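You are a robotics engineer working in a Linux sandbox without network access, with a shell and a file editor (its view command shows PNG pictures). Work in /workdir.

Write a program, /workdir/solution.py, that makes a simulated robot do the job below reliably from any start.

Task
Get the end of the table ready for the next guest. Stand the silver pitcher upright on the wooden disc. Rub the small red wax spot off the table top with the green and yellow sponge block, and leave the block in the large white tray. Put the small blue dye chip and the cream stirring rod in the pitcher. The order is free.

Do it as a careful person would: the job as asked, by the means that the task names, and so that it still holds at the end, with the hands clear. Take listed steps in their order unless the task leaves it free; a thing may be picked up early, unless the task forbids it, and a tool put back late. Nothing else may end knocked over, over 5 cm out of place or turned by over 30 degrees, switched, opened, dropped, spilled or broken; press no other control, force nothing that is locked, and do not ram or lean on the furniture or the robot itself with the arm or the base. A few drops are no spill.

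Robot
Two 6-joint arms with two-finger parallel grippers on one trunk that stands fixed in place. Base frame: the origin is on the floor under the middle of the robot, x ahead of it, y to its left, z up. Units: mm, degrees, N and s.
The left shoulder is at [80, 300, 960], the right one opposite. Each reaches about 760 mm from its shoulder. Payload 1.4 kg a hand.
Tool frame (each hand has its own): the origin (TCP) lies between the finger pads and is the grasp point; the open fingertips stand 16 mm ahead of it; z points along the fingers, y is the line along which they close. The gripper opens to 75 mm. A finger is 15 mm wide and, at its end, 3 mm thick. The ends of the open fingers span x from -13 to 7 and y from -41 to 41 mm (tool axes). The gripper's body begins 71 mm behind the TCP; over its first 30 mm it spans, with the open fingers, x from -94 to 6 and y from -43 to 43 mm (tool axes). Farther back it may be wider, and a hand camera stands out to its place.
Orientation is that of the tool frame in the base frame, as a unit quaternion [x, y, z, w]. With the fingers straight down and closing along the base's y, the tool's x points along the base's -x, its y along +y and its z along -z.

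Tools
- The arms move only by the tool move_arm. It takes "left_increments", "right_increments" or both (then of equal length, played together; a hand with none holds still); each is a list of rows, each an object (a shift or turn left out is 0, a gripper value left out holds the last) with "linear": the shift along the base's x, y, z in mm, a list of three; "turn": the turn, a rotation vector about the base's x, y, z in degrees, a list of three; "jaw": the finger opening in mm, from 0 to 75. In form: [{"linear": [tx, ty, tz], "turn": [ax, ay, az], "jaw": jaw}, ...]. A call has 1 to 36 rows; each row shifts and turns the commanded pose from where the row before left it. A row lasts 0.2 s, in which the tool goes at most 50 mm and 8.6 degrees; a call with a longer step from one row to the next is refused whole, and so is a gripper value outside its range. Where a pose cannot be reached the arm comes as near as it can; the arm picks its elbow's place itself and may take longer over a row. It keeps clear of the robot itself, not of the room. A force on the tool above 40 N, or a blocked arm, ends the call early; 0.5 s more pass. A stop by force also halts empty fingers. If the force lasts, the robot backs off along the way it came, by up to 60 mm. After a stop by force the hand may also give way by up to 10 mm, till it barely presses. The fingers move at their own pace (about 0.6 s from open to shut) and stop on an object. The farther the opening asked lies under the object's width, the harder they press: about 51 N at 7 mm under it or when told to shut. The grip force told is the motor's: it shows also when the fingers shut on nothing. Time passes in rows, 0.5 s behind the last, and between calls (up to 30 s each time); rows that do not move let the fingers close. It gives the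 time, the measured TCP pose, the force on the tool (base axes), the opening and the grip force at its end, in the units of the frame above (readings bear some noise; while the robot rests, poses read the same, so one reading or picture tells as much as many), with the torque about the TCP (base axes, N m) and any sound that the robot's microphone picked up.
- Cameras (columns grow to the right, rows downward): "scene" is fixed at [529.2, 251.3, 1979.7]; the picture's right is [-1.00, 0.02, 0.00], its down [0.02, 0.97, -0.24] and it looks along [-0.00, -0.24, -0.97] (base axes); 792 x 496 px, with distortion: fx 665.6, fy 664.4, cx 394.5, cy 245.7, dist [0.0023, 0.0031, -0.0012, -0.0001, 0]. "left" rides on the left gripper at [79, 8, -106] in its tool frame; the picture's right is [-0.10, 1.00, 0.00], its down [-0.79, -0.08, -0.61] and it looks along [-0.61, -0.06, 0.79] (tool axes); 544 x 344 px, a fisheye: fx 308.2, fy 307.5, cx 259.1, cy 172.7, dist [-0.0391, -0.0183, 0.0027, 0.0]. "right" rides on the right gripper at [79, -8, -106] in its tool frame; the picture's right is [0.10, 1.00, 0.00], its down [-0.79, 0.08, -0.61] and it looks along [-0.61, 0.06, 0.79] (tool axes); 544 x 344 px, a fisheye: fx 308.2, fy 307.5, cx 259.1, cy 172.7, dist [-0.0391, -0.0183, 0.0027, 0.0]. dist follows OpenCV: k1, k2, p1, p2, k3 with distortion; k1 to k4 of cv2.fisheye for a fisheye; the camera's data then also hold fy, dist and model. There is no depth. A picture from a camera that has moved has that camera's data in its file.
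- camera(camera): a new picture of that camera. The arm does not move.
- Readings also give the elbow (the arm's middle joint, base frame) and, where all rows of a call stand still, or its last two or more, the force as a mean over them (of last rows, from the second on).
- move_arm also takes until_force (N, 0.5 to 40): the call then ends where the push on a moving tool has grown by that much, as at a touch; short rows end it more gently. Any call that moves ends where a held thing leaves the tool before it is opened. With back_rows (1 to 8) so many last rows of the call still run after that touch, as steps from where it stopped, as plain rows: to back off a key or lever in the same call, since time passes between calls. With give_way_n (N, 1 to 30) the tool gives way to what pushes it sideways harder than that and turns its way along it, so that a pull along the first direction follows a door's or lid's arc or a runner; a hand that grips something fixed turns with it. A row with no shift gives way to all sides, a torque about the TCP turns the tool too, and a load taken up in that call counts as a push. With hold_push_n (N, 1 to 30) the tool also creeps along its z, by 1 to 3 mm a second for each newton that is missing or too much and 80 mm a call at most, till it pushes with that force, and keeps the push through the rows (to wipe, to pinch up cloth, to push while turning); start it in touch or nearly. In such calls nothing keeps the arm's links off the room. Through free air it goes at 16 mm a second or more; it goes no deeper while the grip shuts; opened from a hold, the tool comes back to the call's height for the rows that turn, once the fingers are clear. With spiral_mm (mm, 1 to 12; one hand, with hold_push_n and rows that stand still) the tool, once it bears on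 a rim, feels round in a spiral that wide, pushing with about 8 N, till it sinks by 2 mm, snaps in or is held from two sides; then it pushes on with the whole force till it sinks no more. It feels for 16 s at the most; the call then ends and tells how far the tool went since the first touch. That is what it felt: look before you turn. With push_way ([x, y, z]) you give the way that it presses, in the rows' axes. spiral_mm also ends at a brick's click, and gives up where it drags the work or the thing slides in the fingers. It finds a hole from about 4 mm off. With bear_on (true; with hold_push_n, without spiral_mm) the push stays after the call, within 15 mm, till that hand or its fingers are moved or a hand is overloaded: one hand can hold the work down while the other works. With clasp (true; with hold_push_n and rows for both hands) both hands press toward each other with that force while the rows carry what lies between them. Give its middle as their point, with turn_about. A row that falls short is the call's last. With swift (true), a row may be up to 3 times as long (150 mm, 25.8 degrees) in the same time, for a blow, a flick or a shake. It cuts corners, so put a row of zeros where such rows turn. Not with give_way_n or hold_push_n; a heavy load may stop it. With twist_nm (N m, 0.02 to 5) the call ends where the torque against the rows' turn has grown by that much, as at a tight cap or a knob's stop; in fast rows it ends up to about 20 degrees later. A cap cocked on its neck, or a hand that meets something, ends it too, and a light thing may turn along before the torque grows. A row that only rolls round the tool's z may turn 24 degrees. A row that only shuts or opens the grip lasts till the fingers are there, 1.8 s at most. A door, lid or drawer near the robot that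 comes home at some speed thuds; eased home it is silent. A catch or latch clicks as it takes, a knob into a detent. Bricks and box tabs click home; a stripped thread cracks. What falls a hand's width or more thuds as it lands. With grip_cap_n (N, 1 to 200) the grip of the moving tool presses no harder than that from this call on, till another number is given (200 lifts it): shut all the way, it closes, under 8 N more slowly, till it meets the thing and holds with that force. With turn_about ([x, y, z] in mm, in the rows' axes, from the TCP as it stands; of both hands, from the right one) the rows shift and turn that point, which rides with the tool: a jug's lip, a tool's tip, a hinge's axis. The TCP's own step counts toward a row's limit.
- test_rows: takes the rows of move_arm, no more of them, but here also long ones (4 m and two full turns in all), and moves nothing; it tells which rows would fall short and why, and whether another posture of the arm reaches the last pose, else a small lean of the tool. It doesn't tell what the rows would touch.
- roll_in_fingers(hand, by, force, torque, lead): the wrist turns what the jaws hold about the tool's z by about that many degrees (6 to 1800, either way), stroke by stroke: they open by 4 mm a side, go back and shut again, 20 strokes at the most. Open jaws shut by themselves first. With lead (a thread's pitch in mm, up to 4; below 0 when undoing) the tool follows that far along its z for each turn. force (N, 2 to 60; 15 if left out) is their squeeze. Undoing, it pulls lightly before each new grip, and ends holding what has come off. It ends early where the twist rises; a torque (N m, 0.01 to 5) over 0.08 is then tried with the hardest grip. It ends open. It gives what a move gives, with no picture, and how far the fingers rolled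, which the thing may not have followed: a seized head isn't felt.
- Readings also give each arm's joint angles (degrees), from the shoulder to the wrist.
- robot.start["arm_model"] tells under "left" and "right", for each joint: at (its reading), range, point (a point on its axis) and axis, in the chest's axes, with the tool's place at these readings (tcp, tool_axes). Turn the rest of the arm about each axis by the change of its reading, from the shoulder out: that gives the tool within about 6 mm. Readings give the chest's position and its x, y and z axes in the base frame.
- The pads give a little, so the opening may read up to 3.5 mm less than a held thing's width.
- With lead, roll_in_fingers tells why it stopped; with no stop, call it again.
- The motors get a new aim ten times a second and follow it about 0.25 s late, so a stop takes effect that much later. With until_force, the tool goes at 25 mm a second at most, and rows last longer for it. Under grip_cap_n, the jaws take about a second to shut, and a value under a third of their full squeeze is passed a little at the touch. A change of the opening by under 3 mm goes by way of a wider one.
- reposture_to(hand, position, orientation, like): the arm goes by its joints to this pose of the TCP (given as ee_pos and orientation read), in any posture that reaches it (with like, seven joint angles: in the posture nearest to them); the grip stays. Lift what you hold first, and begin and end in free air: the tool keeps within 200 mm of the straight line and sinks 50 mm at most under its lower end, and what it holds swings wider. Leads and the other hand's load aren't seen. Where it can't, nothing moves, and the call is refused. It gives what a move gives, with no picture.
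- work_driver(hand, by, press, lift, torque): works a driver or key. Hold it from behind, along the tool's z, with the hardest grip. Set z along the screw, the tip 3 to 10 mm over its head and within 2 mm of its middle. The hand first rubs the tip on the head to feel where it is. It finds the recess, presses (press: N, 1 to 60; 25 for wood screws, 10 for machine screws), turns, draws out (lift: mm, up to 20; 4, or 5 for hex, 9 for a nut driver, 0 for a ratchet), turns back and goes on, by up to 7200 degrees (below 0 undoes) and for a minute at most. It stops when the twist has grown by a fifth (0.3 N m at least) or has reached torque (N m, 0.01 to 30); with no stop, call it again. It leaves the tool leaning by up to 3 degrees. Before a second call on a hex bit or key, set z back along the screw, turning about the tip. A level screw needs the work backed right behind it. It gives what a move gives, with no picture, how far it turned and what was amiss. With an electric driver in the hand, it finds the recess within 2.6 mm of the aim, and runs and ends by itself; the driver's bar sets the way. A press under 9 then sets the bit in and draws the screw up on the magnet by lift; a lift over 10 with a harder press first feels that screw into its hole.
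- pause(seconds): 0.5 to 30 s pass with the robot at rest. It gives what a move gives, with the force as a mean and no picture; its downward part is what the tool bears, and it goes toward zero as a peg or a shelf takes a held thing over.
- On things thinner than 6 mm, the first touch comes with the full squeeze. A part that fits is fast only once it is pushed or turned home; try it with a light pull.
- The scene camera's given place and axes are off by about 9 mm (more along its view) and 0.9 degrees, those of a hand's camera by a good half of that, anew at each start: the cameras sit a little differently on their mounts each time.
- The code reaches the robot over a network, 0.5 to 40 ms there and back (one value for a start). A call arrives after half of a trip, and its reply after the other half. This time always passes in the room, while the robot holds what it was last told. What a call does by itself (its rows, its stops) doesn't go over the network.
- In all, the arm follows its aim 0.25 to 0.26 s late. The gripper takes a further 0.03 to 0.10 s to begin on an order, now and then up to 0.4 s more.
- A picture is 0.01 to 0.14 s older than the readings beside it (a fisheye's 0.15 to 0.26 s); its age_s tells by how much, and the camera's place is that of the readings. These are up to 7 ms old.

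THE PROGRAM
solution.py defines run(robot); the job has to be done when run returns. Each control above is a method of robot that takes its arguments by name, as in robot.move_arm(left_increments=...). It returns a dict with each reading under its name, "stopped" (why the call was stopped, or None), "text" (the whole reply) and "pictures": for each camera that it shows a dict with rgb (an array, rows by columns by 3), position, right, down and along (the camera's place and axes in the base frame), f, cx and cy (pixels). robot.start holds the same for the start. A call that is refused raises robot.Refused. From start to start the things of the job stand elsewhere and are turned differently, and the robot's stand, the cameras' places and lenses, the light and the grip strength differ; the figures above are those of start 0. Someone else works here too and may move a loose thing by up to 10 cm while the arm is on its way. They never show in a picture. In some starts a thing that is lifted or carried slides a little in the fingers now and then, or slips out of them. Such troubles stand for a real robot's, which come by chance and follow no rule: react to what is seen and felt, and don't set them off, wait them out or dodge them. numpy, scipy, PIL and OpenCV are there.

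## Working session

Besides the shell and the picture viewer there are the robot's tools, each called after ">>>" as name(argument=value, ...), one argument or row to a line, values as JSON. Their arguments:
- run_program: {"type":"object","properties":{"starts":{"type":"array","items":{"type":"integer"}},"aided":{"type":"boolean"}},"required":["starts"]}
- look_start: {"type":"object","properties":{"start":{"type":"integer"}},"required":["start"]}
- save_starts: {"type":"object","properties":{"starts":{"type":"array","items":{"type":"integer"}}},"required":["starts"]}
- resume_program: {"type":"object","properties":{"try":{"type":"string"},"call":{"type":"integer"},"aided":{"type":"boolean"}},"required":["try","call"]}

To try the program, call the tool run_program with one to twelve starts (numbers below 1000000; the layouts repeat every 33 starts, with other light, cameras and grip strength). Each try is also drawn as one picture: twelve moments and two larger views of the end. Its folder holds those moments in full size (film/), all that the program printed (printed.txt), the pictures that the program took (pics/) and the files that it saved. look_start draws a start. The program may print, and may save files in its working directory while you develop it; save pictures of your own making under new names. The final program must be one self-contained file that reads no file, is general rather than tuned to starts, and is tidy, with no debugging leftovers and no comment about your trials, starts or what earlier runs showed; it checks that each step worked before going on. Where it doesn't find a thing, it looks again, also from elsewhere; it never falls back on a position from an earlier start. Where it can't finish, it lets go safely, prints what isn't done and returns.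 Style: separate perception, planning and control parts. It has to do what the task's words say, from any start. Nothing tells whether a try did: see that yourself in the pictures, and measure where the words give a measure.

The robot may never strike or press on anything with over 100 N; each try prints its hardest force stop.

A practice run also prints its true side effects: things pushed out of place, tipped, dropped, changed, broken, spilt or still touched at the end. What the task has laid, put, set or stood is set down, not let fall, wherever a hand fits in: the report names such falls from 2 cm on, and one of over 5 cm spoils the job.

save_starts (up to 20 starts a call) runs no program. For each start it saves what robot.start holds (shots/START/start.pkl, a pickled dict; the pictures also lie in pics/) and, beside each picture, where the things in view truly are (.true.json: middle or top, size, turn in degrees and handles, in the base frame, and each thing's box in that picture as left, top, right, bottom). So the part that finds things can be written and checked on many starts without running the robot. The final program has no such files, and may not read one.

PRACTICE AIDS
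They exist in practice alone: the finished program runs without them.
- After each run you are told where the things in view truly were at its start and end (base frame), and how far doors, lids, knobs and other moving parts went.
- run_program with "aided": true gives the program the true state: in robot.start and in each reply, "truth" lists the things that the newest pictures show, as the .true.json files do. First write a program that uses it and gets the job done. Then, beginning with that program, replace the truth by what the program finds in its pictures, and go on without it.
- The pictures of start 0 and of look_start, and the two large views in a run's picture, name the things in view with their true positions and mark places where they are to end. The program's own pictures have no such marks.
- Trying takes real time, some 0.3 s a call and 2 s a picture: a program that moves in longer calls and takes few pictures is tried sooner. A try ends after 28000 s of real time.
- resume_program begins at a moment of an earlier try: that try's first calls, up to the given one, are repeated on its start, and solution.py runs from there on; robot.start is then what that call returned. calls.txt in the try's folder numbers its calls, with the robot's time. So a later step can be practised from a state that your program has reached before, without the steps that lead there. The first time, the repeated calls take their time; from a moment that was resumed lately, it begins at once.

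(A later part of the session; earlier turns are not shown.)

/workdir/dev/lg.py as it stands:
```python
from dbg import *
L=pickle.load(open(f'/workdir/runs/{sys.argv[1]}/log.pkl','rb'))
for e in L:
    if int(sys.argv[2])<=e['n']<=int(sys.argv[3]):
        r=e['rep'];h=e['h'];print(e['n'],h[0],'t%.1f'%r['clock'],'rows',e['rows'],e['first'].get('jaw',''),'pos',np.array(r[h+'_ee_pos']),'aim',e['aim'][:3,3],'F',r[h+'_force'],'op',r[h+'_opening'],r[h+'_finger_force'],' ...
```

View /workdir/runs/026_start41015/film.png

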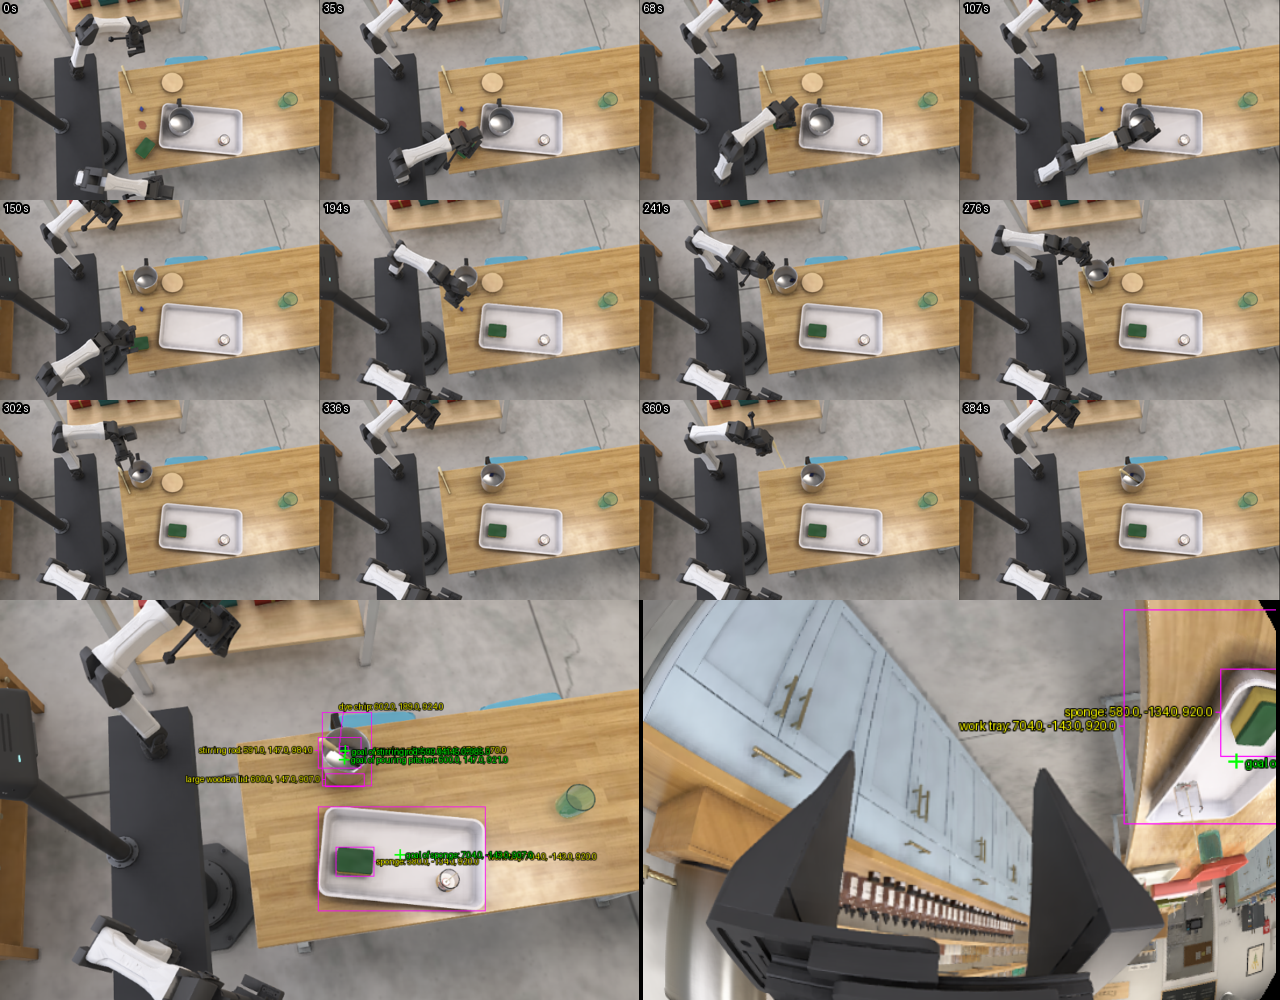

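```bash
cd /workdir/dev; python3 lg.py 026_start41015 134 162 | cut -c1-230; cat ../parts/p6_arms.py
```

```text
134 l t245.3 rows 6  pos [ 410.1  204.8 1020.8] aim [ 395.3  196.2 1038.9] F [0.5, -1.1, 2.0] op 45.8 0.0 lean 49.1 
135 l t247.2 rows 7  pos [ 425.3  212.8 1005.7] aim [ 409.9  205.1 1017.7] F [-1.1, -1.2, 0.5] op 45.8 0.1 lean 49.1 
136 l t249.0 rows 4  pos [ 425.8  212.2 1006.2] aim [ 424.8  213.3 1002. ] F [0.8, -0.1, 0.6] op 3.8 59.6 lean 49.2 
137 l t250.9 rows 7  pos [ 421.9  213.1 1033.8] aim [ 424.9  212.8 1008.3] F [1.1, 0.5, -4.4] op 3.7 60.5 lean 50.4 
138 l t252.2 rows 4  pos [ 421.3  214.5 1033.2] aim [ 427.9  212.3 1052.3] F [0.5, 0.4, -0.6] op 3.7 59.6 lean 50.5 
139 l t253.5 rows 4  pos [ 418.1  214.6 1025.1] aim [ 426.2  212.6 1040.3] F [-0.2, 1.4, -1.5] op 3.7 60.2 lean 49.6 
141 l t257.3 rows 11  pos [ 483.9  194.8 1094. ] aim [ 423.5  213.2 1034.3] F [3.0, -0.8, 2.3] op 0.0 44.3 lean 52.1 stopped in row 9 (left hand): the held thing left the tool; the commanded pose is now the measured one
142 l t258.4 rows 3  pos [ 483.9  195.2 1094.2] aim [ 483.9  194.8 1094. ] F [3.6, -0.7, 1.7] op 0.0 44.6 lean 52.2 
143 l t260.1 rows 4  pos [ 483.7  195.3 1094.4] aim [ 483.   195.3 1096.7] F [2.8, -0.6, 0.6] op 41.9 0.0 lean 52.2 
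144 l t262.6 rows 10  pos [ 447.3  194.2 1125.6] aim [ 482.9  195.2 1096.7] F [1.7, 0.9, -2.6] op 41.9 0.1 lean 52.8 
145 l t265.9 rows 13  pos [ 297.1  450.5 1101.4] aim [ 445.6  193.7 1131.8] F [-1.9, -1.1, -4.0] op 41.9 0.0 lean 25.2 
147 l t270.7 rows 4  pos [ 297.1  451.  1101.9] aim [ 300.6  450.2 1100.6] F [2.1, 0.0, 0.5] op 45.8 0.1 lean 25.4 
148 l t273.3 rows 10  pos [ 345.   259.6 1088.2] aim [ 298.2  449.9 1102. ] F [1.3, 0.3, 2.0] op 45.8 0.1 lean 49.5 
151 l t275.3 rows 5  pos [ 379.2  261.5 1034.3] aim [ 346.3  259.4 1087.7] F [0.0, -1.1, 1.8] op 45.8 0.0 lean 49.1 
154 l t277.4 rows 6  pos [ 394.8  264.5 1020.2] aim [ 381.2  261.8 1030.8] F [0.6, -1.5, 1.4] op 45.8 0.2 lean 48.8 
155 l t279.1 rows 6  pos [ 412.   266.2 1006.1] aim [ 396.8  265.5 1016.2] F [-0.3, -0.8, 1.6] op 45.8 0.1 lean 49.0 
156 l t280.9 rows 4  pos [ 413.1  264.6 1007.5] aim [ 413.6  267.  1001.3] F [1.0, 0.5, -0.1] op 5.4 59.6 lean 49.4 
157 l t282.8 rows 7  pos [ 413.2  265.5 1045.9] aim [ 413.7  266.6 1007.4] F [1.1, -1.0, -1.2] op 0.0 45.6 lean 53.0 
158 l t283.5 rows 4  pos [ 412.5  265.6 1045.6] aim [ 417.4  264.6 1053.8] F [-0.2, -0.2, -0.2] op 0.0 45.0 lean 52.9 stopped in row 1 (left hand): the held thing left the tool; the commanded pose is now the measured one
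159 l t285.0 rows 4  pos [ 413.4  265.7 1046.2] aim [ 412.5  265.6 1045.6] F [-0.9, 0.3, 0.0] op 41.7 0.1 lean 53.0 
160 l t287.5 rows 10  pos [ 379.4  264.  1076.7] aim [ 414.   265.9 1046.7] F [0.6, 1.6, -2.3] op 41.7 0.0 lean 53.5 
161 l t290.1 rows 10  pos [ 302.5  450.9 1098.7] aim [ 378.   263.9 1081.1] F [-2.1, -1.5, -3.1] op 41.7 0.1 lean 24.7 


# ======================================================================================
# Control: moving an arm
# ======================================================================================

class Trouble(Exception):
    """A step did not go as planned."""


class Stalled(Trouble):
    """The arm was stopped as blocked, though it presses on nothing."""


# The longest row, in mm and degrees, at each pace.
LONGEST, QUICK, STEADY, GENTLE = (45.0, 8.0), (32.0, 7.0), (16.0, 4.0), (7.0, 2.0)
MOST_ROWS = 36

# The joints' stiffness in N m a degree, and how many degrees friction lets them trail.
STIFFNESS = np.radians([80, 80, 80, 10, 10, 10])
STICTION = np.array([0.16, 0.58, 0.5, 0.38, 0.33, 0.27])


def steps_between(start, end, pace):
    """The poses after each row of a straight move."""
    shift, angle = gap_between(start, end)
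    return between(start, end, np.linspace(0, 1, int(max(shift / pace[0], angle / pace[1])) + 2))[1:]


class Arm:
    """One arm.  Its joints are soft, so they are aimed beyond where they should be by what friction and
    the load take, and by a bounded trim that is learnt from where they come to rest."""

    def __init__(self, robot, world, hand):
        self.robot, self.world, self.hand = robot, world, hand
        self.aim, self.wanted = world.told[hand], world.joints[hand]
        self.lead, self.trim, self.load_trim = np.zeros(6), np.zeros(6), None
        self.force, self.lever = np.zeros(3), np.zeros(3)

    def send(self, aims, jaw=None, **options):
        """Aims the tool at some poses in turn, then sets the fingers if an opening is given, and lets all settle."""
        poses = [self.aim]
        for aim in aims:
            poses += list(steps_between(poses[-1], aim, LONGEST))
        rows = [{"linear": (b - a)[:3, 3].tolist(), "turn": to_rotvec(b[:3, :3] @ a[:3, :3].T).tolist()}
                for a, b in zip(poses, poses[1:])]
        rows += [{}, {}] if jaw is None else [{"jaw": min(float(jaw), FULL_OPENING)}, {}, {}]
        try:
            for first in range(0, len(rows), MOST_ROWS):
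                self.play(rows[first:first + MOST_ROWS], poses[min(first + MOST_ROWS, len(poses) - 1)], options)
                if jaw is None and self.has_lost_its_load():
                    raise Trouble(f"the {self.world.held(self.hand)} has slipped out of the fingers")
        except Trouble:
            self.wanted, self.lead = self.world.joints[self.hand], np.zeros(6)
            raise

    def play(self, rows, aim, options):
        """One call of the robot, whose rows end at an aim; if it ends early, the aim stays with the tool."""
        try:
            reply = self.robot.move_arm(**{self.hand + "_increments": rows}, **options)
        except self.robot.Refused as refusal:
            raise Trouble(f"a move was refused: {refusal}")
        self.world.read(reply)
        if reply["stopped"]:
            self.aim = self.world.told[self.hand]
            stalled = "blocked" in reply["stopped"] and np.linalg.norm(self.world.force(self.hand)) < 8
            raise (Stalled if stalled else Trouble)(f"the {self.hand} arm was stopped: {reply['stopped']}")
        if "out of reach" in reply["text"]:
            self.aim = self.aim_for(self.world.joints[self.hand])
            raise Trouble(f"the {self.hand} arm cannot go that way")
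        self.aim = aim

    def has_lost_its_load(self):
        load = self.world.held(self.hand)
        return load is not None and self.world.opening(self.hand) < HOLDS[load].widths[0]

    def aim_for(self, joints):
        """The pose that the tool must be told for the joints to stand at some readings."""
        tool, points, axes = arm_chain(self.hand, joints)
        torque = (np.cross(place(tool, self.lever[None]) - points, self.force / 1000) * axes).sum(-1)
        aimed = joints + self.lead + self.trim + torque / STIFFNESS + (0 if self.load_trim is None else self.load_trim)
        lowest = np.maximum(JOINT_LOW, [-180, -180, STRAIGHT_ELBOW + 6, -180, -180, -180])
        return tool_pose(self.hand, np.clip(aimed, lowest, JOINT_HIGH))

    def paced(self, postures, pace):
        """A posture for each row of a move through some postures, easing in and out."""
        corners = np.vstack([self.wanted, postures])
        if np.isnan(corners).any():
            raise Trouble(f"a pose is out of the {self.hand} arm's reach")
        dense = np.vstack([corners[:1]] + [np.linspace(a, b, int(np.abs(b - a).max() * 3) + 2)[1:]
                                           for a, b in zip(corners, corners[1:])])
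        poses = tool_pose(self.hand, dense)
        shift, angle = gap_between(poses[:-1], poses[1:])
        spent = np.append(0, np.cumsum(np.maximum(shift / pace[0], angle / pace[1]) + 1e-9))
        count = int(spent[-1] + 1.8)
        steps = np.minimum(np.minimum(np.arange(1, count + 1), np.arange(count, 0, -1)) / 2, 1)
        return np.stack([np.interp(np.cumsum(steps) * spent[-1] / steps.sum(), spent, column) for column in dense.T], 1)

    def follow(self, postures, pace, learn=0.4):
        """Moves through postures and comes to rest; a share of the error that is left goes into the trim.

        A new load is first taken up on the spot."""
        aims, paced = [], self.paced(postures, pace)
        if gap_between(self.aim, self.aim_for(self.wanted))[0] > 28:
            self.send(self.easing_off())
        for joints in paced:
            self.lead = np.clip(self.lead + 4 * (joints - self.wanted), -STICTION, STICTION)
            self.wanted = joints
            aims.append(self.aim_for(joints))
        self.send(aims)
        error = learn * (self.wanted - self.world.joints[self.hand])
        if self.load_trim is None:
            self.trim = np.clip(self.trim + error, -2, 2)
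        else:
            self.load_trim = np.clip(self.load_trim + error, -4, 4)
        self.wanted = self.world.joints[self.hand]

    def line_to(self, target):
        """The postures on a straight move of the tool."""
        tool = self.world.tool(self.hand)
        joints = self.world.joints_to(self.hand, np.vstack([tool[None], steps_between(tool, target, (10, 2.5))]))
        return joints[1:] + np.nan_to_num(self.world.joints[self.hand] - joints[0])

    def move(self, target, pace=STEADY, within=None, learn=0.4):
        """Moves the tool in a straight line, and then corrects its place till it is within so many mm."""
        self.follow(self.line_to(target), pace, learn)
        for _ in range(3 if within else 0):
            shift, angle = gap_between(self.world.tool(self.hand), target)
            if shift < within and angle < 1.2:
                break
            with suppress(Stalled):
                self.follow(self.line_to(target), GENTLE, learn=0.6)

    def arrive(self, target, within):
        """Moves the tool gently to a place that it must not miss."""
        self.move(target, GENTLE, within)
        if gap_between(self.world.tool(self.hand), target)[0] > within + 8:
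            raise Trouble(f"the {self.hand} hand does not get to its place")

    def travel(self, goal, short=0.0):
        """Goes by a free way to a posture, or stops so many mm short of it."""
        world, hand = self.world, self.hand
        space = Space(world, hand, without=world.riding_with(hand))
        route = None if np.isnan(goal).any() else space.route(self.wanted, goal)
        if route is None:
            raise Trouble(f"the {hand} arm has no free way")
        beyond = np.flatnonzero(gap_between(tool_pose(hand, route), tool_pose(hand, goal))[0] >= short)
        if len(beyond):
            self.follow(route[:beyond[-1] + 1], QUICK if world.held(hand) is None else STEADY)

    def exert(self, force, lever=(0, 0, 0)):
        """From now on the tool pushes with a force, which acts at a point of its frame."""
        self.force, self.lever, self.load_trim = np.array(force, float), np.array(lever, float), np.zeros(6)

    def easing_off(self):
        """Aims that take away what was aimed beyond the joints' friction, so that they do not creep on."""
        self.lead = np.zeros(6)
        return steps_between(self.aim, self.aim_for(self.wanted), GENTLE)

    def relax(self):
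        """Eases off till the tool pushes on nothing."""
        self.force, self.load_trim = np.zeros(3), None
        self.send(self.easing_off())
        self.wanted = self.world.joints[self.hand]

    def set_jaws(self, opening, squeeze=200):
        """Opens or shuts the fingers, and tells the opening that they came to."""
        self.send(self.easing_off(), opening, grip_cap_n=squeeze)
        return self.world.opening(self.hand)
```

>>> run_program(
  starts=[42000,42001,42002,42003,42004,42005,42006,42007,42008,42009,42010,42011],
  aided=true,
)

```text
start 42000: the program ran to its end; ended at 315 s after 176 calls; force stops 0; side effects: none; picture: runs/027_start42000/film.png
truly, at the start (base frame, mm): pouring pitcher middle [630.0, -510.0, 960.0], turned -123.0 degrees; large wooden lid middle [778.0, -38.0, 907.0], turned 3.0 degrees; sponge middle [371.0, -228.0, 916.0]; work tray middle [576.0, -401.0, 920.0], turned -133.0 degrees; dye chip middle [600.0, -88.0, 906.0], turned -160.0 degrees; stirring rod middle [640.0, 149.0, 907.0], turned 135.0 degrees; extra long wick middle [523.0, -282.0, 968.0], turned -133.0 degrees; votive jar middle [523.0, -282.0, 929.0], turned -133.0 degrees
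truly, at the end (base frame, mm): pouring pitcher middle [751.0, -45.0, 970.0], turned -165.0 degrees; large wooden lid middle [778.0, -38.0, 907.0], turned 2.0 degrees; sponge middle [519.0, -401.0, 920.0]; work tray middle [578.0, -400.0, 920.0], turned -133.0 degrees; dye chip middle [795.0, -25.0, 924.0], turned -101.0 degrees; stirring rod middle [771.0, -33.0, 984.0], turned -127.0 degrees; extra long wick middle [524.0, -282.0, 968.0], turned -133.0 degrees; votive jar middle [524.0, -282.0, 929.0], turned -133.0 degrees
STEP #14 t26 sponge>wax>tray 0.4 r/20
STEP #50 t95 pitcher>table 0.3 r/48+10
STEP #80 t147 chip>pitcher 0.6 r/36
STEP #110 t201 rod>pitcher 2.6 l/38
STEP #145 t264 pitcher>disc 0.0 r/62H
The job is done. t=315 cpu 41

start 42001: the program ran to its end; ended at 339 s after 191 calls; force stops 0; side effects: none; picture: runs/027_start42001/film.png
truly, at the start (base frame, mm): pouring pitcher middle [641.0, -114.0, 960.0], turned 99.0 degrees; large wooden lid middle [711.0, 180.0, 907.0], turned 12.0 degrees; sponge middle [430.0, -255.0, 929.0]; work tray middle [754.0, -158.0, 920.0], turned 89.0 degrees; dye chip middle [461.0, 190.0, 906.0], turned 59.0 degrees; stirring rod middle [397.0, 207.0, 907.0], turned 180.0 degrees
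truly, at the end (base frame, mm): pouring pitcher middle [687.0, 176.0, 970.0], turned -166.0 degrees; large wooden lid middle [711.0, 180.0, 907.0], turned 12.0 degrees; sponge middle [638.0, -195.0, 920.0]; work tray middle [754.0, -159.0, 920.0], turned 89.0 degrees; dye chip middle [746.0, 176.0, 924.0], turned -6.0 degrees; stirring rod middle [707.0, 177.0, 985.0], turned -47.0 degrees
STEP #15 t31 sponge>wax>table 0.4 r/20
STEP #49 t93 pitcher>table 0.3 r/48+10
STEP #74 t142 chip>pitcher 0.7 l/12
STEP #103 t192 rod>pitcher 0.6 l/24
STEP #132 t244 pitcher>disc 0.0 l/62H
STEP #162 t292 sponge>tray 0.9 r/38
The job is done. t=338 cpu 48

start 42002: the program ran to its end; ended at 336 s after 187 calls; force stops 0; side effects: none; picture: runs/027_start42002/film.png
truly, at the start (base frame, mm): pouring pitcher middle [668.0, -232.0, 960.0], turned 115.0 degrees; large wooden lid middle [593.0, 28.0, 907.0], turned -22.0 degrees; sponge middle [458.0, -230.0, 916.0]; work tray middle [789.0, -244.0, 920.0], turned 105.0 degrees; dye chip middle [468.0, -35.0, 906.0], turned -116.0 degrees; stirring rod middle [397.0, 157.0, 907.0], turned 180.0 degrees
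truly, at the end (base frame, mm): pouring pitcher middle [565.0, 27.0, 970.0], turned -168.0 degrees; large wooden lid middle [593.0, 28.0, 907.0], turned -22.0 degrees; sponge middle [664.0, -241.0, 920.0]; work tray middle [789.0, -245.0, 920.0], turned 105.0 degrees; dye chip middle [604.0, 2.0, 924.0], turned -103.0 degrees; stirring rod middle [593.0, 22.0, 984.0], turned -161.0 degrees
STEP #14 t29 sponge>wax>table 0.3 r/10
STEP #45 t85 pitcher>table 0.4 r/48+10
STEP #72 t137 chip>pitcher 1.8 l/41
STEP #101 t196 pitcher>disc 0.0 r/62H
STEP #131 t242 sponge>tray 1.2 r/38
STEP #158 t284 rod>pitcher 0.9 l/0
The job is done. t=336 cpu 55

start 42003: the program ran to its end; ended at 355 s after 203 calls; force stops 0; side effects: none; picture: runs/027_start42003/film.png
truly, at the start (base frame, mm): pouring pitcher middle [666.0, -97.0, 960.0], turned 100.0 degrees; large wooden lid middle [667.0, 109.0, 907.0], turned -163.0 degrees; sponge middle [488.0, -220.0, 916.0]; work tray middle [780.0, -140.0, 920.0], turned 90.0 degrees; dye chip middle [578.0, 246.0, 906.0], turned 176.0 degrees; stirring rod middle [447.0, 257.0, 907.0], turned 180.0 degrees
truly, at the end (base frame, mm): pouring pitcher middle [651.0, 135.0, 970.0], turned 121.0 degrees; large wooden lid middle [667.0, 109.0, 907.0], turned -163.0 degrees; sponge middle [660.0, -177.0, 920.0]; work tray middle [780.0, -140.0, 920.0], turned 90.0 degrees; dye chip middle [696.0, 99.0, 924.0], turned 129.0 degrees; stirring rod middle [659.0, 106.0, 985.0], turned -127.0 degrees
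STEP #14 t28 sponge>wax>table 0.7 r/30
STEP #45 t92 pitcher>table 0.8 r/48+10
STEP #78 t148 chip>pitcher 0.8 l/22
STEP #111 t204 rod>pitcher 0.4 l/17
STEP #143 t260 pitcher>disc 0.0 l/62H
STEP #173 t305 sponge>tray 1.2 r/38
The job is done. t=354 cpu 42

start 42004: the program ran to its end; ended at 358 s after 195 calls; force stops 0; side effects: none; picture: runs/027_start42004/film.png
truly, at the start (base frame, mm): pouring pitcher middle [799.0, -314.0, 960.0], turned -93.0 degrees; large wooden lid middle [662.0, 71.0, 907.0], turned 130.0 degrees; sponge middle [378.0, -314.0, 916.0]; work tray middle [697.0, -247.0, 920.0], turned -103.0 degrees; dye chip middle [497.0, 123.0, 906.0], turned 50.0 degrees; stirring rod middle [347.0, 157.0, 907.0], turned 180.0 degrees
truly, at the end (base frame, mm): pouring pitcher middle [635.0, 66.0, 970.0], turned -169.0 degrees; large wooden lid middle [662.0, 71.0, 907.0], turned 130.0 degrees; sponge middle [624.0, -279.0, 920.0]; work tray middle [690.0, -249.0, 920.0], turned -101.0 degrees; dye chip middle [669.0, 39.0, 924.0], turned -65.0 degrees; stirring rod middle [670.0, 75.0, 984.0], turned 13.0 degrees; extra long wick middle [582.0, -176.0, 968.0], turned -101.0 degrees; votive jar middle [582.0, -176.0, 929.0], turned -101.0 degrees
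STEP #14 t27 sponge>wax>tray 1.1 r/30
STEP #48 t92 tray>table 0.1 r/23
STEP #66 t129 pitcher>table 0.3 r/48+10
STEP #91 t180 tray>table 0.2 r/27
STEP #107 t213 chip>pitcher 0.1 l/12
STEP #137 t263 rod>pitcher 0.4 l/24
STEP #164 t311 pitcher>disc 0.0 r/62H
The job is done. t=358 cpu 46

start 42005: the program ran to its end; ended at 331 s after 184 calls; force stops 0; side effects: none; picture: runs/027_start42005/film.png
truly, at the start (base frame, mm): pouring pitcher middle [604.0, -74.0, 960.0], turned 86.0 degrees; large wooden lid middle [600.0, 147.0, 907.0], turned -61.0 degrees; sponge middle [401.0, -199.0, 916.0]; work tray middle [704.0, -143.0, 920.0], turned 76.0 degrees; dye chip middle [408.0, 18.0, 906.0], turned -86.0 degrees; stirring rod middle [347.0, 207.0, 907.0], turned 180.0 degrees
truly, at the end (base frame, mm): pouring pitcher middle [623.0, 160.0, 970.0], turned 26.0 degrees; large wooden lid middle [600.0, 147.0, 907.0], turned -61.0 degrees; sponge middle [597.0, -138.0, 920.0]; work tray middle [704.0, -143.0, 920.0], turned 76.0 degrees; stirring rod middle [590.0, 146.0, 984.0], turned -78.0 degrees
STEP #14 t29 sponge>wax>table 0.3 r/10
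STEP #45 t86 pitcher>table 0.3 r/48+10
STEP #71 t142 sponge>tray 0.9 r/38
STEP #99 t188 chip>pitcher 0.2 l/12
STEP #125 t234 pitcher>disc 0.0 l/48
STEP #157 t282 rod>pitcher 0.5 l/24
The job is done. t=331 cpu 51

start 42006: the program ran to its end; ended at 391 s after 221 calls; force stops 0; side effects: none; picture: runs/027_start42006/film.png
truly, at the start (base frame, mm): pouring pitcher middle [624.0, -304.0, 960.0], turned 50.0 degrees; large wooden lid middle [758.0, -65.0, 907.0], turned -49.0 degrees; sponge middle [349.0, -235.0, 916.0]; work tray middle [665.0, -418.0, 920.0], turned 40.0 degrees; dye chip middle [580.0, -20.0, 906.0], turned -56.0 degrees; stirring rod middle [640.0, 149.0, 907.0], turned 135.0 degrees; votive jar middle [705.0, -542.0, 929.0], turned 40.0 degrees; extra long wick middle [705.0, -542.0, 968.0], turned 40.0 degrees
truly, at the end (base frame, mm): pouring pitcher middle [731.0, -70.0, 970.0], turned -165.0 degrees; large wooden lid middle [758.0, -65.0, 907.0], turned -49.0 degrees; sponge middle [572.0, -341.0, 920.0]; work tray middle [665.0, -418.0, 920.0], turned 40.0 degrees; dye chip middle [763.0, -86.0, 924.0], turned -124.0 degrees; stirring rod middle [758.0, -74.0, 984.0], turned -56.0 degrees; extra long wick middle [705.0, -542.0, 968.0], turned 40.0 degrees
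STEP #14 t28 sponge>wax>table 0.4 r/20
STEP #45 t88 pitcher>table 0.0 r/48
STEP #73 t140 sponge>tray 0.7 r/30
STEP #98 t183 pitcher>table 0.0 r/40
STEP #123 t227 chip>pitcher 0.8 l/41
STEP #154 t281 rod>pitcher 3.5 l/38
STEP #189 t342 pitcher>disc 0.0 r/62H
The job is done. t=391 cpu 53

start 42007: the program ran to its end; ended at 429 s after 237 calls; force stops 0; side effects: none; picture: runs/027_start42007/film.png
truly, at the start (base frame, mm): pouring pitcher middle [815.0, -275.0, 960.0], turned -100.0 degrees; large wooden lid middle [628.0, 126.0, 907.0], turned 63.0 degrees; sponge middle [400.0, -255.0, 916.0]; work tray middle [722.0, -196.0, 920.0], turned -110.0 degrees; dye chip middle [450.0, 90.0, 906.0], turned -47.0 degrees; stirring rod middle [347.0, 157.0, 907.0], turned 180.0 degrees
truly, at the end (base frame, mm): pouring pitcher middle [640.0, 104.0, 970.0], turned -61.0 degrees; large wooden lid middle [628.0, 126.0, 907.0], turned 63.0 degrees; sponge middle [663.0, -215.0, 920.0]; work tray middle [714.0, -190.0, 920.0], turned -107.0 degrees; dye chip middle [650.0, 146.0, 924.0], turned 11.0 degrees; stirring rod middle [620.0, 134.0, 984.0], turned 58.0 degrees
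STEP #14 t27 sponge>wax>table 0.3 r/10
STEP #46 t91 tray>table 1.1 r/23
STEP #62 t124 sponge>tray 0.4 r/20
STEP #88 t168 tray>table 0.1 r/23
STEP #104 t200 chip>pitcher 1.8 r/36
STEP #134 t250 pitcher>table 0.3 r/48
   !! sponge moved [ 489. -217.  920.] -> [ 494. -214.  920.] before look 49
   !! work tray moved [ 539. -192.  920.] -> [ 544. -188.  920.] before look 49
STEP #161 t298 tray>table 0.2 r/27
STEP #177 t331 pitcher>disc 0.1 l/48
STEP #209 t380 rod>pitcher 0.5 l/24
The job is done. t=429 cpu 52

start 42008: the simulator could not run this start; take another

start 42009: the program ran to its end; ended at 289 s after 165 calls; force stops 0; side effects: none; picture: runs/027_start42009/film.png
truly, at the start (base frame, mm): pouring pitcher middle [649.0, -72.0, 960.0], turned 95.0 degrees; large wooden lid middle [528.0, 151.0, 907.0], turned 177.0 degrees; sponge middle [455.0, -251.0, 916.0]; work tray middle [758.0, -125.0, 920.0], turned 85.0 degrees; dye chip middle [474.0, 12.0, 906.0], turned 81.0 degrees; stirring rod middle [397.0, 207.0, 907.0], turned 180.0 degrees
truly, at the end (base frame, mm): pouring pitcher middle [522.0, 180.0, 970.0], turned 105.0 degrees; large wooden lid middle [528.0, 151.0, 907.0], turned 177.0 degrees; sponge middle [635.0, -150.0, 920.0]; work tray middle [758.0, -125.0, 920.0], turned 85.0 degrees; dye chip middle [558.0, 147.0, 924.0], turned 148.0 degrees; stirring rod middle [537.0, 156.0, 984.0], turned -26.0 degrees
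STEP #14 t29 sponge>wax>table 0.5 r/20
STEP #45 t88 pitcher>disc 1.3 r/60
STEP #76 t144 sponge>tray 1.2 r/38
STEP #105 t190 chip>pitcher 0.4 l/22
STEP #136 t242 rod>pitcher 0.4 l/12
The job is done. t=288 cpu 36

start 42010: the program ran to its end; ended at 331 s after 183 calls; force stops 0; side effects: none; picture: runs/027_start42010/film.png
truly, at the start (base frame, mm): pouring pitcher middle [635.0, -186.0, 960.0], turned 125.0 degrees; large wooden lid middle [690.0, 205.0, 907.0], turned 150.0 degrees; sponge middle [439.0, -189.0, 916.0]; work tray middle [756.0, -178.0, 920.0], turned 115.0 degrees; dye chip middle [461.0, 113.0, 906.0], turned -1.0 degrees; stirring rod middle [397.0, 207.0, 907.0], turned 180.0 degrees
truly, at the end (base frame, mm): pouring pitcher middle [665.0, 204.0, 970.0], turned -177.0 degrees; large wooden lid middle [690.0, 205.0, 907.0], turned 150.0 degrees; sponge middle [632.0, -195.0, 920.0]; work tray middle [756.0, -179.0, 920.0], turned 115.0 degrees; dye chip middle [726.0, 191.0, 924.0], turned -22.0 degrees; stirring rod middle [690.0, 198.0, 984.0], turned -166.0 degrees
STEP #14 t29 sponge>wax>table 0.5 r/20
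STEP #47 t90 pitcher>table 0.3 r/48+10
STEP #72 t142 chip>pitcher 0.9 l/12
STEP #99 t189 pitcher>disc 0.0 l/62H
STEP #129 t238 sponge>tray 1.2 r/38
STEP #154 t280 rod>pitcher 0.6 l/12
The job is done. t=331 cpu 49

start 42011: the program ran to its end; ended at 395 s after 218 calls; force stops 0; side effects: none; picture: runs/027_start42011/film.png
truly, at the start (base frame, mm): pouring pitcher middle [808.0, -212.0, 960.0], turned -83.0 degrees; large wooden lid middle [623.0, 102.0, 907.0], turned -34.0 degrees; sponge middle [392.0, -196.0, 916.0]; work tray middle [697.0, -162.0, 920.0], turned -93.0 degrees; dye chip middle [426.0, 253.0, 906.0], turned 127.0 degrees; stirring rod middle [347.0, 257.0, 907.0], turned 180.0 degrees; votive jar middle [580.0, -105.0, 929.0], turned -93.0 degrees; extra long wick middle [580.0, -105.0, 968.0], turned -93.0 degrees
truly, at the end (base frame, mm): pouring pitcher middle [649.0, 102.0, 970.0], turned -1.0 degrees; large wooden lid middle [623.0, 102.0, 907.0], turned -34.0 degrees; sponge middle [639.0, -199.0, 920.0]; work tray middle [683.0, -158.0, 920.0], turned -91.0 degrees; dye chip middle [635.0, 108.0, 924.0], turned 167.0 degrees; stirring rod middle [633.0, 114.0, 986.0], turned 59.0 degrees
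STEP #14 t28 sponge>wax>table 0.4 r/20
STEP #45 t88 tray>table 0.2 r/23
STEP #66 t130 sponge>tray 0.4 r/20
STEP #92 t176 pitcher>table 0.2 r/48
STEP #117 t225 tray>table 0.2 r/27
STEP #134 t260 chip>pitcher 0.1 l/12
STEP #160 t303 pitcher>disc 0.2 l/54
STEP #191 t352 rod>pitcher 0.5 l/12
The job is done. t=395 cpu 52
```

>>> run_program(
  starts=[42012,42013,42014,42015,42016,42017,42018,42019,42020,42021,42022,42023],
  aided=true,
)

```text
start 42012: the program ran to its end; ended at 299 s after 171 calls; force stops 0; side effects: none; picture: runs/028_start42012/film.png
truly, at the start (base frame, mm): pouring pitcher middle [607.0, -76.0, 960.0], turned 116.0 degrees; large wooden lid middle [639.0, 190.0, 907.0], turned 171.0 degrees; sponge middle [400.0, -166.0, 916.0]; work tray middle [728.0, -87.0, 920.0], turned 106.0 degrees; dye chip middle [379.0, 101.0, 906.0], turned 110.0 degrees; stirring rod middle [347.0, 257.0, 907.0], turned 180.0 degrees
truly, at the end (base frame, mm): pouring pitcher middle [626.0, 213.0, 970.0], turned 120.0 degrees; large wooden lid middle [639.0, 190.0, 907.0], turned 171.0 degrees; sponge middle [621.0, -148.0, 920.0]; work tray middle [728.0, -89.0, 920.0], turned 106.0 degrees; dye chip middle [678.0, 202.0, 927.0], turned -12.0 degrees; stirring rod middle [631.0, 188.0, 984.0], turned 79.0 degrees
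STEP #14 t29 sponge>wax>table 0.3 r/10
STEP #48 t93 pitcher>disc 0.0 l/62H
STEP #83 t154 sponge>tray 1.0 r/38
STEP #113 t202 chip>pitcher 1.5 l/0
STEP #141 t248 rod>pitcher 0.5 l/24
The job is done. t=299 cpu 37

start 42013: the program ran to its end; ended at 373 s after 208 calls; force stops 0; side effects: none; picture: runs/028_start42013/film.png
truly, at the start (base frame, mm): pouring pitcher middle [770.0, -347.0, 960.0], turned -43.0 degrees; large wooden lid middle [781.0, 19.0, 907.0], turned -128.0 degrees; sponge middle [404.0, -230.0, 916.0]; work tray middle [653.0, -380.0, 920.0], turned -53.0 degrees; dye chip middle [671.0, 84.0, 906.0], turned -137.0 degrees; stirring rod middle [640.0, 149.0, 907.0], turned 135.0 degrees; votive jar middle [527.0, -412.0, 929.0], turned -53.0 degrees; extra long wick middle [527.0, -412.0, 968.0], turned -53.0 degrees
truly, at the end (base frame, mm): pouring pitcher middle [760.0, 33.0, 970.0], turned 149.0 degrees; large wooden lid middle [781.0, 19.0, 907.0], turned -128.0 degrees; sponge middle [609.0, -358.0, 920.0]; work tray middle [645.0, -382.0, 920.0], turned -53.0 degrees; dye chip middle [803.0, 32.0, 924.0], turned -71.0 degrees; stirring rod middle [790.0, 15.0, 984.0], turned 45.0 degrees; extra long wick middle [519.0, -413.0, 968.0], turned -53.0 degrees; votive jar middle [519.0, -413.0, 929.0], turned -53.0 degrees
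STEP #14 t28 sponge>wax>tray 2.0 r/45
STEP #50 t100 tray>table 0.4 r/23
STEP #67 t131 pitcher>table 0.6 r/48+10
STEP #94 t181 tray>table 0.2 r/23
STEP #110 t206 chip>pitcher 2.9 l/49
STEP #141 t262 rod>pitcher 2.6 l/38
STEP #177 t326 pitcher>disc 0.1 l/68H
The job is done. t=373 cpu 48

start 42014: the program ran to its end; ended at 291 s after 164 calls; force stops 0; side effects: none; picture: runs/028_start42014/film.png
truly, at the start (base frame, mm): pouring pitcher middle [626.0, 2.0, 960.0], turned 95.0 degrees; large wooden lid middle [608.0, 196.0, 907.0], turned 81.0 degrees; sponge middle [388.0, -228.0, 916.0]; work tray middle [736.0, -50.0, 920.0], turned 85.0 degrees; dye chip middle [387.0, 77.0, 906.0], turned -114.0 degrees; stirring rod middle [347.0, 257.0, 907.0], turned 180.0 degrees
truly, at the end (base frame, mm): pouring pitcher middle [600.0, 220.0, 970.0], turned 93.0 degrees; large wooden lid middle [608.0, 196.0, 907.0], turned 81.0 degrees; sponge middle [613.0, -86.0, 920.0]; work tray middle [736.0, -53.0, 920.0], turned 86.0 degrees; dye chip middle [639.0, 187.0, 924.0], turned 46.0 degrees; stirring rod middle [593.0, 193.0, 985.0], turned 60.0 degrees
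STEP #14 t28 sponge>wax>table 0.4 r/20
STEP #45 t86 pitcher>disc 1.8 l/60+10
STEP #74 t137 sponge>tray 1.3 r/45
STEP #104 t188 chip>pitcher 0.6 l/0
STEP #133 t239 rod>pitcher 0.5 l/24
The job is done. t=291 cpu 34

start 42015: the program ran to its end; ended at 850 s after 506 calls; force stops 0; side effects: none; picture: runs/028_start42015/film.png
truly, at the start (base frame, mm): pouring pitcher middle [645.0, -309.0, 960.0], turned 55.0 degrees; large wooden lid middle [752.0, -73.0, 907.0], turned -33.0 degrees; sponge middle [325.0, -204.0, 916.0]; work tray middle [695.0, -419.0, 920.0], turned 45.0 degrees; dye chip middle [604.0, -64.0, 906.0], turned 160.0 degrees; stirring rod middle [640.0, 149.0, 907.0], turned 135.0 degrees
truly, at the end (base frame, mm): pouring pitcher middle [422.0, -108.0, 956.0], turned -136.0 degrees; large wooden lid middle [752.0, -73.0, 907.0], turned -33.0 degrees; sponge middle [595.0, -349.0, 920.0]; work tray middle [695.0, -419.0, 920.0], turned 45.0 degrees; dye chip middle [436.0, -73.0, 910.0], turned -100.0 degrees; stirring rod middle [688.0, 103.0, 907.0], turned -58.0 degrees
STEP #14 t28 sponge>wax>table 0.4 r/20
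STEP #47 t88 pitcher>table 0.0 r/48
STEP #74 t133 sponge>tray 0.7 r/30
STEP #101 t181 pitcher>table 0.0 r/40
STEP #124 t225 chip>pitcher 0.5 r/36
   !! dye chip moved [604. -64. 906.] -> [ 547. -123.  906.] before look 43
   NOTICED chip (['chip'], False) look 44 pit(-1,-2,-0) dis(-1,-4,-1) tra(-5,-2,0) chi(-0,-1,-0) rod(5,1,0) spo(-3,-2,-0)
   RECOVER #131 the chip has been moved
STEP #136 t246 chip>pitcher 0.7 r/36
STEP #167 t300 rod>pitcher 1.2 l/49
   RECOVER #178 the grip missed
STEP #183 t326 rod>pitcher 1.8 l/49
   RECOVER #194 the grip missed
STEP #199 t352 rod>pitcher 11.0 l/52+10
   RECOVER #212 the grip missed
STEP #217 t383 pitcher>table 0.0 l/40
STEP #244 t429 pitcher>table 0.0 l/40
STEP #271 t475 pitcher>table 0.0 l/48
STEP #299 t519 pitcher>table 0.0 l/48
STEP #325 t560 pitcher>table 0.0 l/40
STEP #350 t602 pitcher>table 0.0 l/40
STEP #376 t645 pitcher>table 0.0 l/40
STEP #400 t684 pitcher>table 0.0 l/48
STEP #426 t722 pitcher>table 0.0 l/40
STEP #455 t768 pitcher>table 0.0 l/40
STEP #480 t809 pitcher>table 0.0 l/40
Not done: time cap; the rod is not seen in the pitcher; the pitcher is not on the disc. t=850 cpu 131

start 42016: the program ran to its end; ended at 428 s after 221 calls; force stops 0; side effects: none; picture: runs/028_start42016/film.png
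truly, at the start (base frame, mm): pouring pitcher middle [760.0, -267.0, 960.0], turned -175.0 degrees; large wooden lid middle [575.0, 207.0, 907.0], turned 103.0 degrees; sponge middle [492.0, -266.0, 916.0]; work tray middle [812.0, -157.0, 920.0], turned 175.0 degrees; dye chip middle [600.0, 87.0, 906.0], turned 54.0 degrees; stirring rod middle [447.0, 207.0, 907.0], turned 180.0 degrees
truly, at the end (base frame, mm): pouring pitcher middle [550.0, 194.0, 970.0], turned -166.0 degrees; large wooden lid middle [575.0, 207.0, 907.0], turned 103.0 degrees; sponge middle [753.0, -290.0, 920.0]; work tray middle [807.0, -159.0, 920.0], turned 176.0 degrees; dye chip middle [594.0, 190.0, 924.0], turned -1.0 degrees; stirring rod middle [575.0, 209.0, 984.0], turned 102.0 degrees
STEP #14 t29 sponge>wax>table 0.4 r/20
STEP #48 t96 pitcher>table 0.0 r/62H
STEP #77 t154 chip>pitcher 1.4 l/36
STEP #105 t204 pitcher>disc 0.0 l/48
STEP #134 t254 rod>pitcher 0.5 l/27
STEP #161 t300 tray>table 2.5 r/39
STEP #179 t356 sponge>tray 1.5 r/38
STEP #204 t396 tray>table 1.0 r/39
The job is done. t=428 cpu 80

start 42017: the program ran to its end; ended at 360 s after 192 calls; force stops 0; side effects: none; picture: runs/028_start42017/film.png
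truly, at the start (base frame, mm): pouring pitcher middle [697.0, -386.0, 960.0], turned 175.0 degrees; large wooden lid middle [470.0, 59.0, 907.0], turned -111.0 degrees; sponge middle [479.0, -387.0, 916.0]; work tray middle [768.0, -287.0, 920.0], turned 165.0 degrees; dye chip middle [524.0, -152.0, 906.0], turned 135.0 degrees; stirring rod middle [347.0, 57.0, 907.0], turned 180.0 degrees
truly, at the end (base frame, mm): pouring pitcher middle [444.0, 53.0, 970.0], turned -169.0 degrees; large wooden lid middle [470.0, 59.0, 907.0], turned -111.0 degrees; sponge middle [705.0, -414.0, 920.0]; work tray middle [759.0, -289.0, 920.0], turned 166.0 degrees; dye chip middle [496.0, 83.0, 924.0], turned -132.0 degrees; stirring rod middle [474.0, 66.0, 984.0], turned 86.0 degrees
STEP #14 t27 sponge>wax>table 0.3 r/10
STEP #45 t82 pitcher>disc 0.0 r/62H
STEP #74 t130 chip>pitcher 0.7 r/22
STEP #103 t178 rod>pitcher 0.5 l/27
STEP #132 t228 tray>table 2.5 r/34
STEP #149 t288 sponge>tray 0.7 r/30
STEP #176 t330 tray>table 0.4 r/34
The job is done. t=360 cpu 68

start 42018: the program ran to its end; ended at 323 s after 184 calls; force stops 0; side effects: none; picture: runs/028_start42018/film.png
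truly, at the start (base frame, mm): pouring pitcher middle [663.0, -217.0, 960.0], turned 98.0 degrees; large wooden lid middle [598.0, 99.0, 907.0], turned 19.0 degrees; sponge middle [387.0, -307.0, 916.0]; work tray middle [775.0, -264.0, 920.0], turned 88.0 degrees; dye chip middle [404.0, 133.0, 906.0], turned 83.0 degrees; stirring rod middle [347.0, 157.0, 907.0], turned 180.0 degrees
truly, at the end (base frame, mm): pouring pitcher middle [573.0, 110.0, 970.0], turned 163.0 degrees; large wooden lid middle [598.0, 99.0, 907.0], turned 19.0 degrees; sponge middle [656.0, -298.0, 920.0]; work tray middle [775.0, -265.0, 920.0], turned 88.0 degrees; dye chip middle [602.0, 101.0, 924.0], turned -4.0 degrees; stirring rod middle [608.0, 105.0, 984.0], turned -8.0 degrees
STEP #14 t26 sponge>wax>table 0.3 r/10
STEP #46 t84 pitcher>table 0.4 r/48+10
STEP #70 t130 chip>pitcher 0.4 r/30
STEP #101 t182 rod>pitcher 0.6 l/24
STEP #130 t233 pitcher>disc 0.0 l/48
STEP #159 t281 sponge>tray 1.2 r/38
The job is done. t=323 cpu 44

start 42019: the program ran to its end; ended at 380 s after 213 calls; force stops 0; side effects: none; picture: runs/028_start42019/film.png
truly, at the start (base frame, mm): pouring pitcher middle [666.0, -97.0, 960.0], turned 100.0 degrees; large wooden lid middle [649.0, 224.0, 907.0], turned -24.0 degrees; sponge middle [488.0, -206.0, 916.0]; work tray middle [780.0, -140.0, 920.0], turned 90.0 degrees; dye chip middle [473.0, 63.0, 906.0], turned -118.0 degrees; stirring rod middle [447.0, 257.0, 907.0], turned 180.0 degrees
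truly, at the end (base frame, mm): pouring pitcher middle [645.0, 245.0, 970.0], turned 146.0 degrees; large wooden lid middle [649.0, 224.0, 907.0], turned -24.0 degrees; sponge middle [660.0, -180.0, 920.0]; work tray middle [780.0, -140.0, 920.0], turned 90.0 degrees; dye chip middle [694.0, 269.0, 927.0], turned 145.0 degrees; stirring rod middle [670.0, 221.0, 985.0], turned -41.0 degrees
STEP #14 t27 sponge>wax>table 1.0 r/30
STEP #46 t89 pitcher>table 1.6 r/54+10
   RECOVER #64 no place for it is in reach
STEP #79 t150 sponge>tray 1.3 r/45
STEP #106 t194 chip>pitcher 1.7 l/22
STEP #137 t257 rod>pitcher 0.5 l/24
STEP #165 t305 pitcher>disc 0.0 l/48
   RECOVER #178 the left hand does not get to its place
   !! pouring pitcher moved [567.  80. 956.] -> [563.  74. 956.] before look 58
STEP #183 t334 pitcher>disc 0.0 l/48
The job is done. t=380 cpu 53

start 42020: the program ran to its end; ended at 269 s after 157 calls; force stops 0; side effects: none; picture: runs/028_start42020/film.png
truly, at the start (base frame, mm): pouring pitcher middle [654.0, -127.0, 960.0], turned 105.0 degrees; large wooden lid middle [473.0, 139.0, 907.0], turned 69.0 degrees; sponge middle [391.0, -250.0, 916.0]; work tray middle [771.0, -159.0, 920.0], turned 95.0 degrees; dye chip middle [407.0, -39.0, 906.0], turned -77.0 degrees; stirring rod middle [347.0, 157.0, 907.0], turned 180.0 degrees
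truly, at the end (base frame, mm): pouring pitcher middle [449.0, 149.0, 970.0], turned 157.0 degrees; large wooden lid middle [473.0, 139.0, 907.0], turned 69.0 degrees; sponge middle [653.0, -210.0, 920.0]; work tray middle [771.0, -159.0, 920.0], turned 95.0 degrees; dye chip middle [495.0, 109.0, 924.0], turned -86.0 degrees; stirring rod middle [471.0, 145.0, 984.0], turned 74.0 degrees
STEP #14 t27 sponge>wax>table 0.4 r/0
STEP #45 t82 pitcher>disc 0.3 r/48+10
STEP #77 t136 sponge>tray 1.1 r/38
STEP #104 t178 chip>pitcher 0.2 l/22
STEP #130 t222 rod>pitcher 0.7 l/38
The job is done. t=269 cpu 31

start 42021: the program ran to its end; ended at 499 s after 277 calls; force stops 0; side effects: none; picture: runs/028_start42021/film.png
truly, at the start (base frame, mm): pouring pitcher middle [703.0, -168.0, 960.0], turned 115.0 degrees; large wooden lid middle [578.0, 134.0, 907.0], turned -130.0 degrees; sponge middle [489.0, -213.0, 916.0]; work tray middle [824.0, -181.0, 920.0], turned 105.0 degrees; dye chip middle [461.0, 139.0, 906.0], turned 99.0 degrees; stirring rod middle [397.0, 207.0, 907.0], turned 180.0 degrees
truly, at the end (base frame, mm): pouring pitcher middle [550.0, 129.0, 970.0], turned -170.0 degrees; large wooden lid middle [578.0, 134.0, 907.0], turned -130.0 degrees; sponge middle [700.0, -215.0, 920.0]; work tray middle [816.0, -183.0, 920.0], turned 105.0 degrees; stirring rod middle [580.0, 141.0, 985.0], turned -136.0 degrees
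STEP #14 t28 sponge>wax>table 0.4 r/20
STEP #45 t86 tray>table 0.1 r/23
STEP #62 t130 pitcher>table 0.0 r/48
STEP #89 t185 sponge>tray 1.4 r/30
STEP #119 t236 tray>table 0.4 r/34
STEP #138 t268 chip>pitcher 0.6 l/12
STEP #168 t320 rod>pitcher 0.5 l/24
STEP #198 t374 pitcher>disc 0.0 l/55H
   #211 NOTE stopped in row 8 (left hand): the held thing left the tool; the commanded pose is now the measured one 
   RECOVER #211 the left arm was stopped: stopped in row 8 (left hand): the held thing left the tool; the commanded pose is now the measured one
STEP #216 t404 pitcher>disc 0.0 l/40
Not done: the chip is not seen in the pitcher. t=499 cpu 79

start 42022: the program ran to its end; ended at 369 s after 202 calls; force stops 0; side effects: none; picture: runs/028_start42022/film.png
truly, at the start (base frame, mm): pouring pitcher middle [609.0, -470.0, 960.0], turned 149.0 degrees; large wooden lid middle [711.0, -63.0, 907.0], turned -164.0 degrees; sponge middle [371.0, -190.0, 916.0]; work tray middle [716.0, -412.0, 920.0], turned 139.0 degrees; dye chip middle [658.0, 74.0, 906.0], turned -88.0 degrees; stirring rod middle [640.0, 149.0, 907.0], turned 135.0 degrees
truly, at the end (base frame, mm): pouring pitcher middle [680.0, -52.0, 970.0], turned 160.0 degrees; large wooden lid middle [711.0, -63.0, 907.0], turned -164.0 degrees; sponge middle [623.0, -496.0, 920.0]; work tray middle [718.0, -414.0, 920.0], turned 140.0 degrees; dye chip middle [719.0, -72.0, 924.0], turned -75.0 degrees; stirring rod middle [706.0, -70.0, 984.0], turned -30.0 degrees
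STEP #14 t28 sponge>wax>table 0.4 r/20
STEP #46 t88 pitcher>table 0.0 r/62H
STEP #76 t142 chip>pitcher 1.3 l/52
STEP #107 t197 rod>pitcher 2.8 l/38
STEP #144 t277 pitcher>disc 0.0 l/62H
STEP #175 t323 sponge>tray 1.2 r/38
The job is done. t=369 cpu 61

start 42023: the program ran to its end; ended at 395 s after 223 calls; force stops 0; side effects: none; picture: runs/028_start42023/film.png
truly, at the start (base frame, mm): pouring pitcher middle [821.0, -316.0, 960.0], turned -83.0 degrees; large wooden lid middle [694.0, 36.0, 907.0], turned -74.0 degrees; sponge middle [396.0, -417.0, 916.0]; work tray middle [709.0, -268.0, 920.0], turned -93.0 degrees; dye chip middle [447.0, 50.0, 906.0], turned 18.0 degrees; stirring rod middle [347.0, 57.0, 907.0], turned 180.0 degrees; extra long wick middle [592.0, -212.0, 968.0], turned -93.0 degrees; votive jar middle [592.0, -212.0, 929.0], turned -93.0 degrees
truly, at the end (base frame, mm): pouring pitcher middle [668.0, 31.0, 970.0], turned -166.0 degrees; large wooden lid middle [694.0, 36.0, 907.0], turned -74.0 degrees; sponge middle [642.0, -308.0, 920.0]; work tray middle [702.0, -268.0, 920.0], turned -92.0 degrees; dye chip middle [709.0, 14.0, 924.0], turned -39.0 degrees; stirring rod middle [699.0, 45.0, 984.0], turned 42.0 degrees; extra long wick middle [584.0, -214.0, 968.0], turned -92.0 degrees; votive jar middle [584.0, -214.0, 929.0], turned -92.0 degrees
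STEP #14 t26 sponge>wax>table 0.3 r/10
STEP #47 t86 sponge>tray 2.0 r/30
STEP #77 t137 tray>table 0.1 r/23
STEP #95 t174 pitcher>table 0.8 r/54+10
STEP #120 t222 tray>table 0.6 r/23
STEP #137 t256 chip>pitcher 0.6 l/22
STEP #163 t300 rod>pitcher 0.5 l/27
STEP #191 t347 pitcher>disc 0.0 r/62H
The job is done. t=395 cpu 48
```

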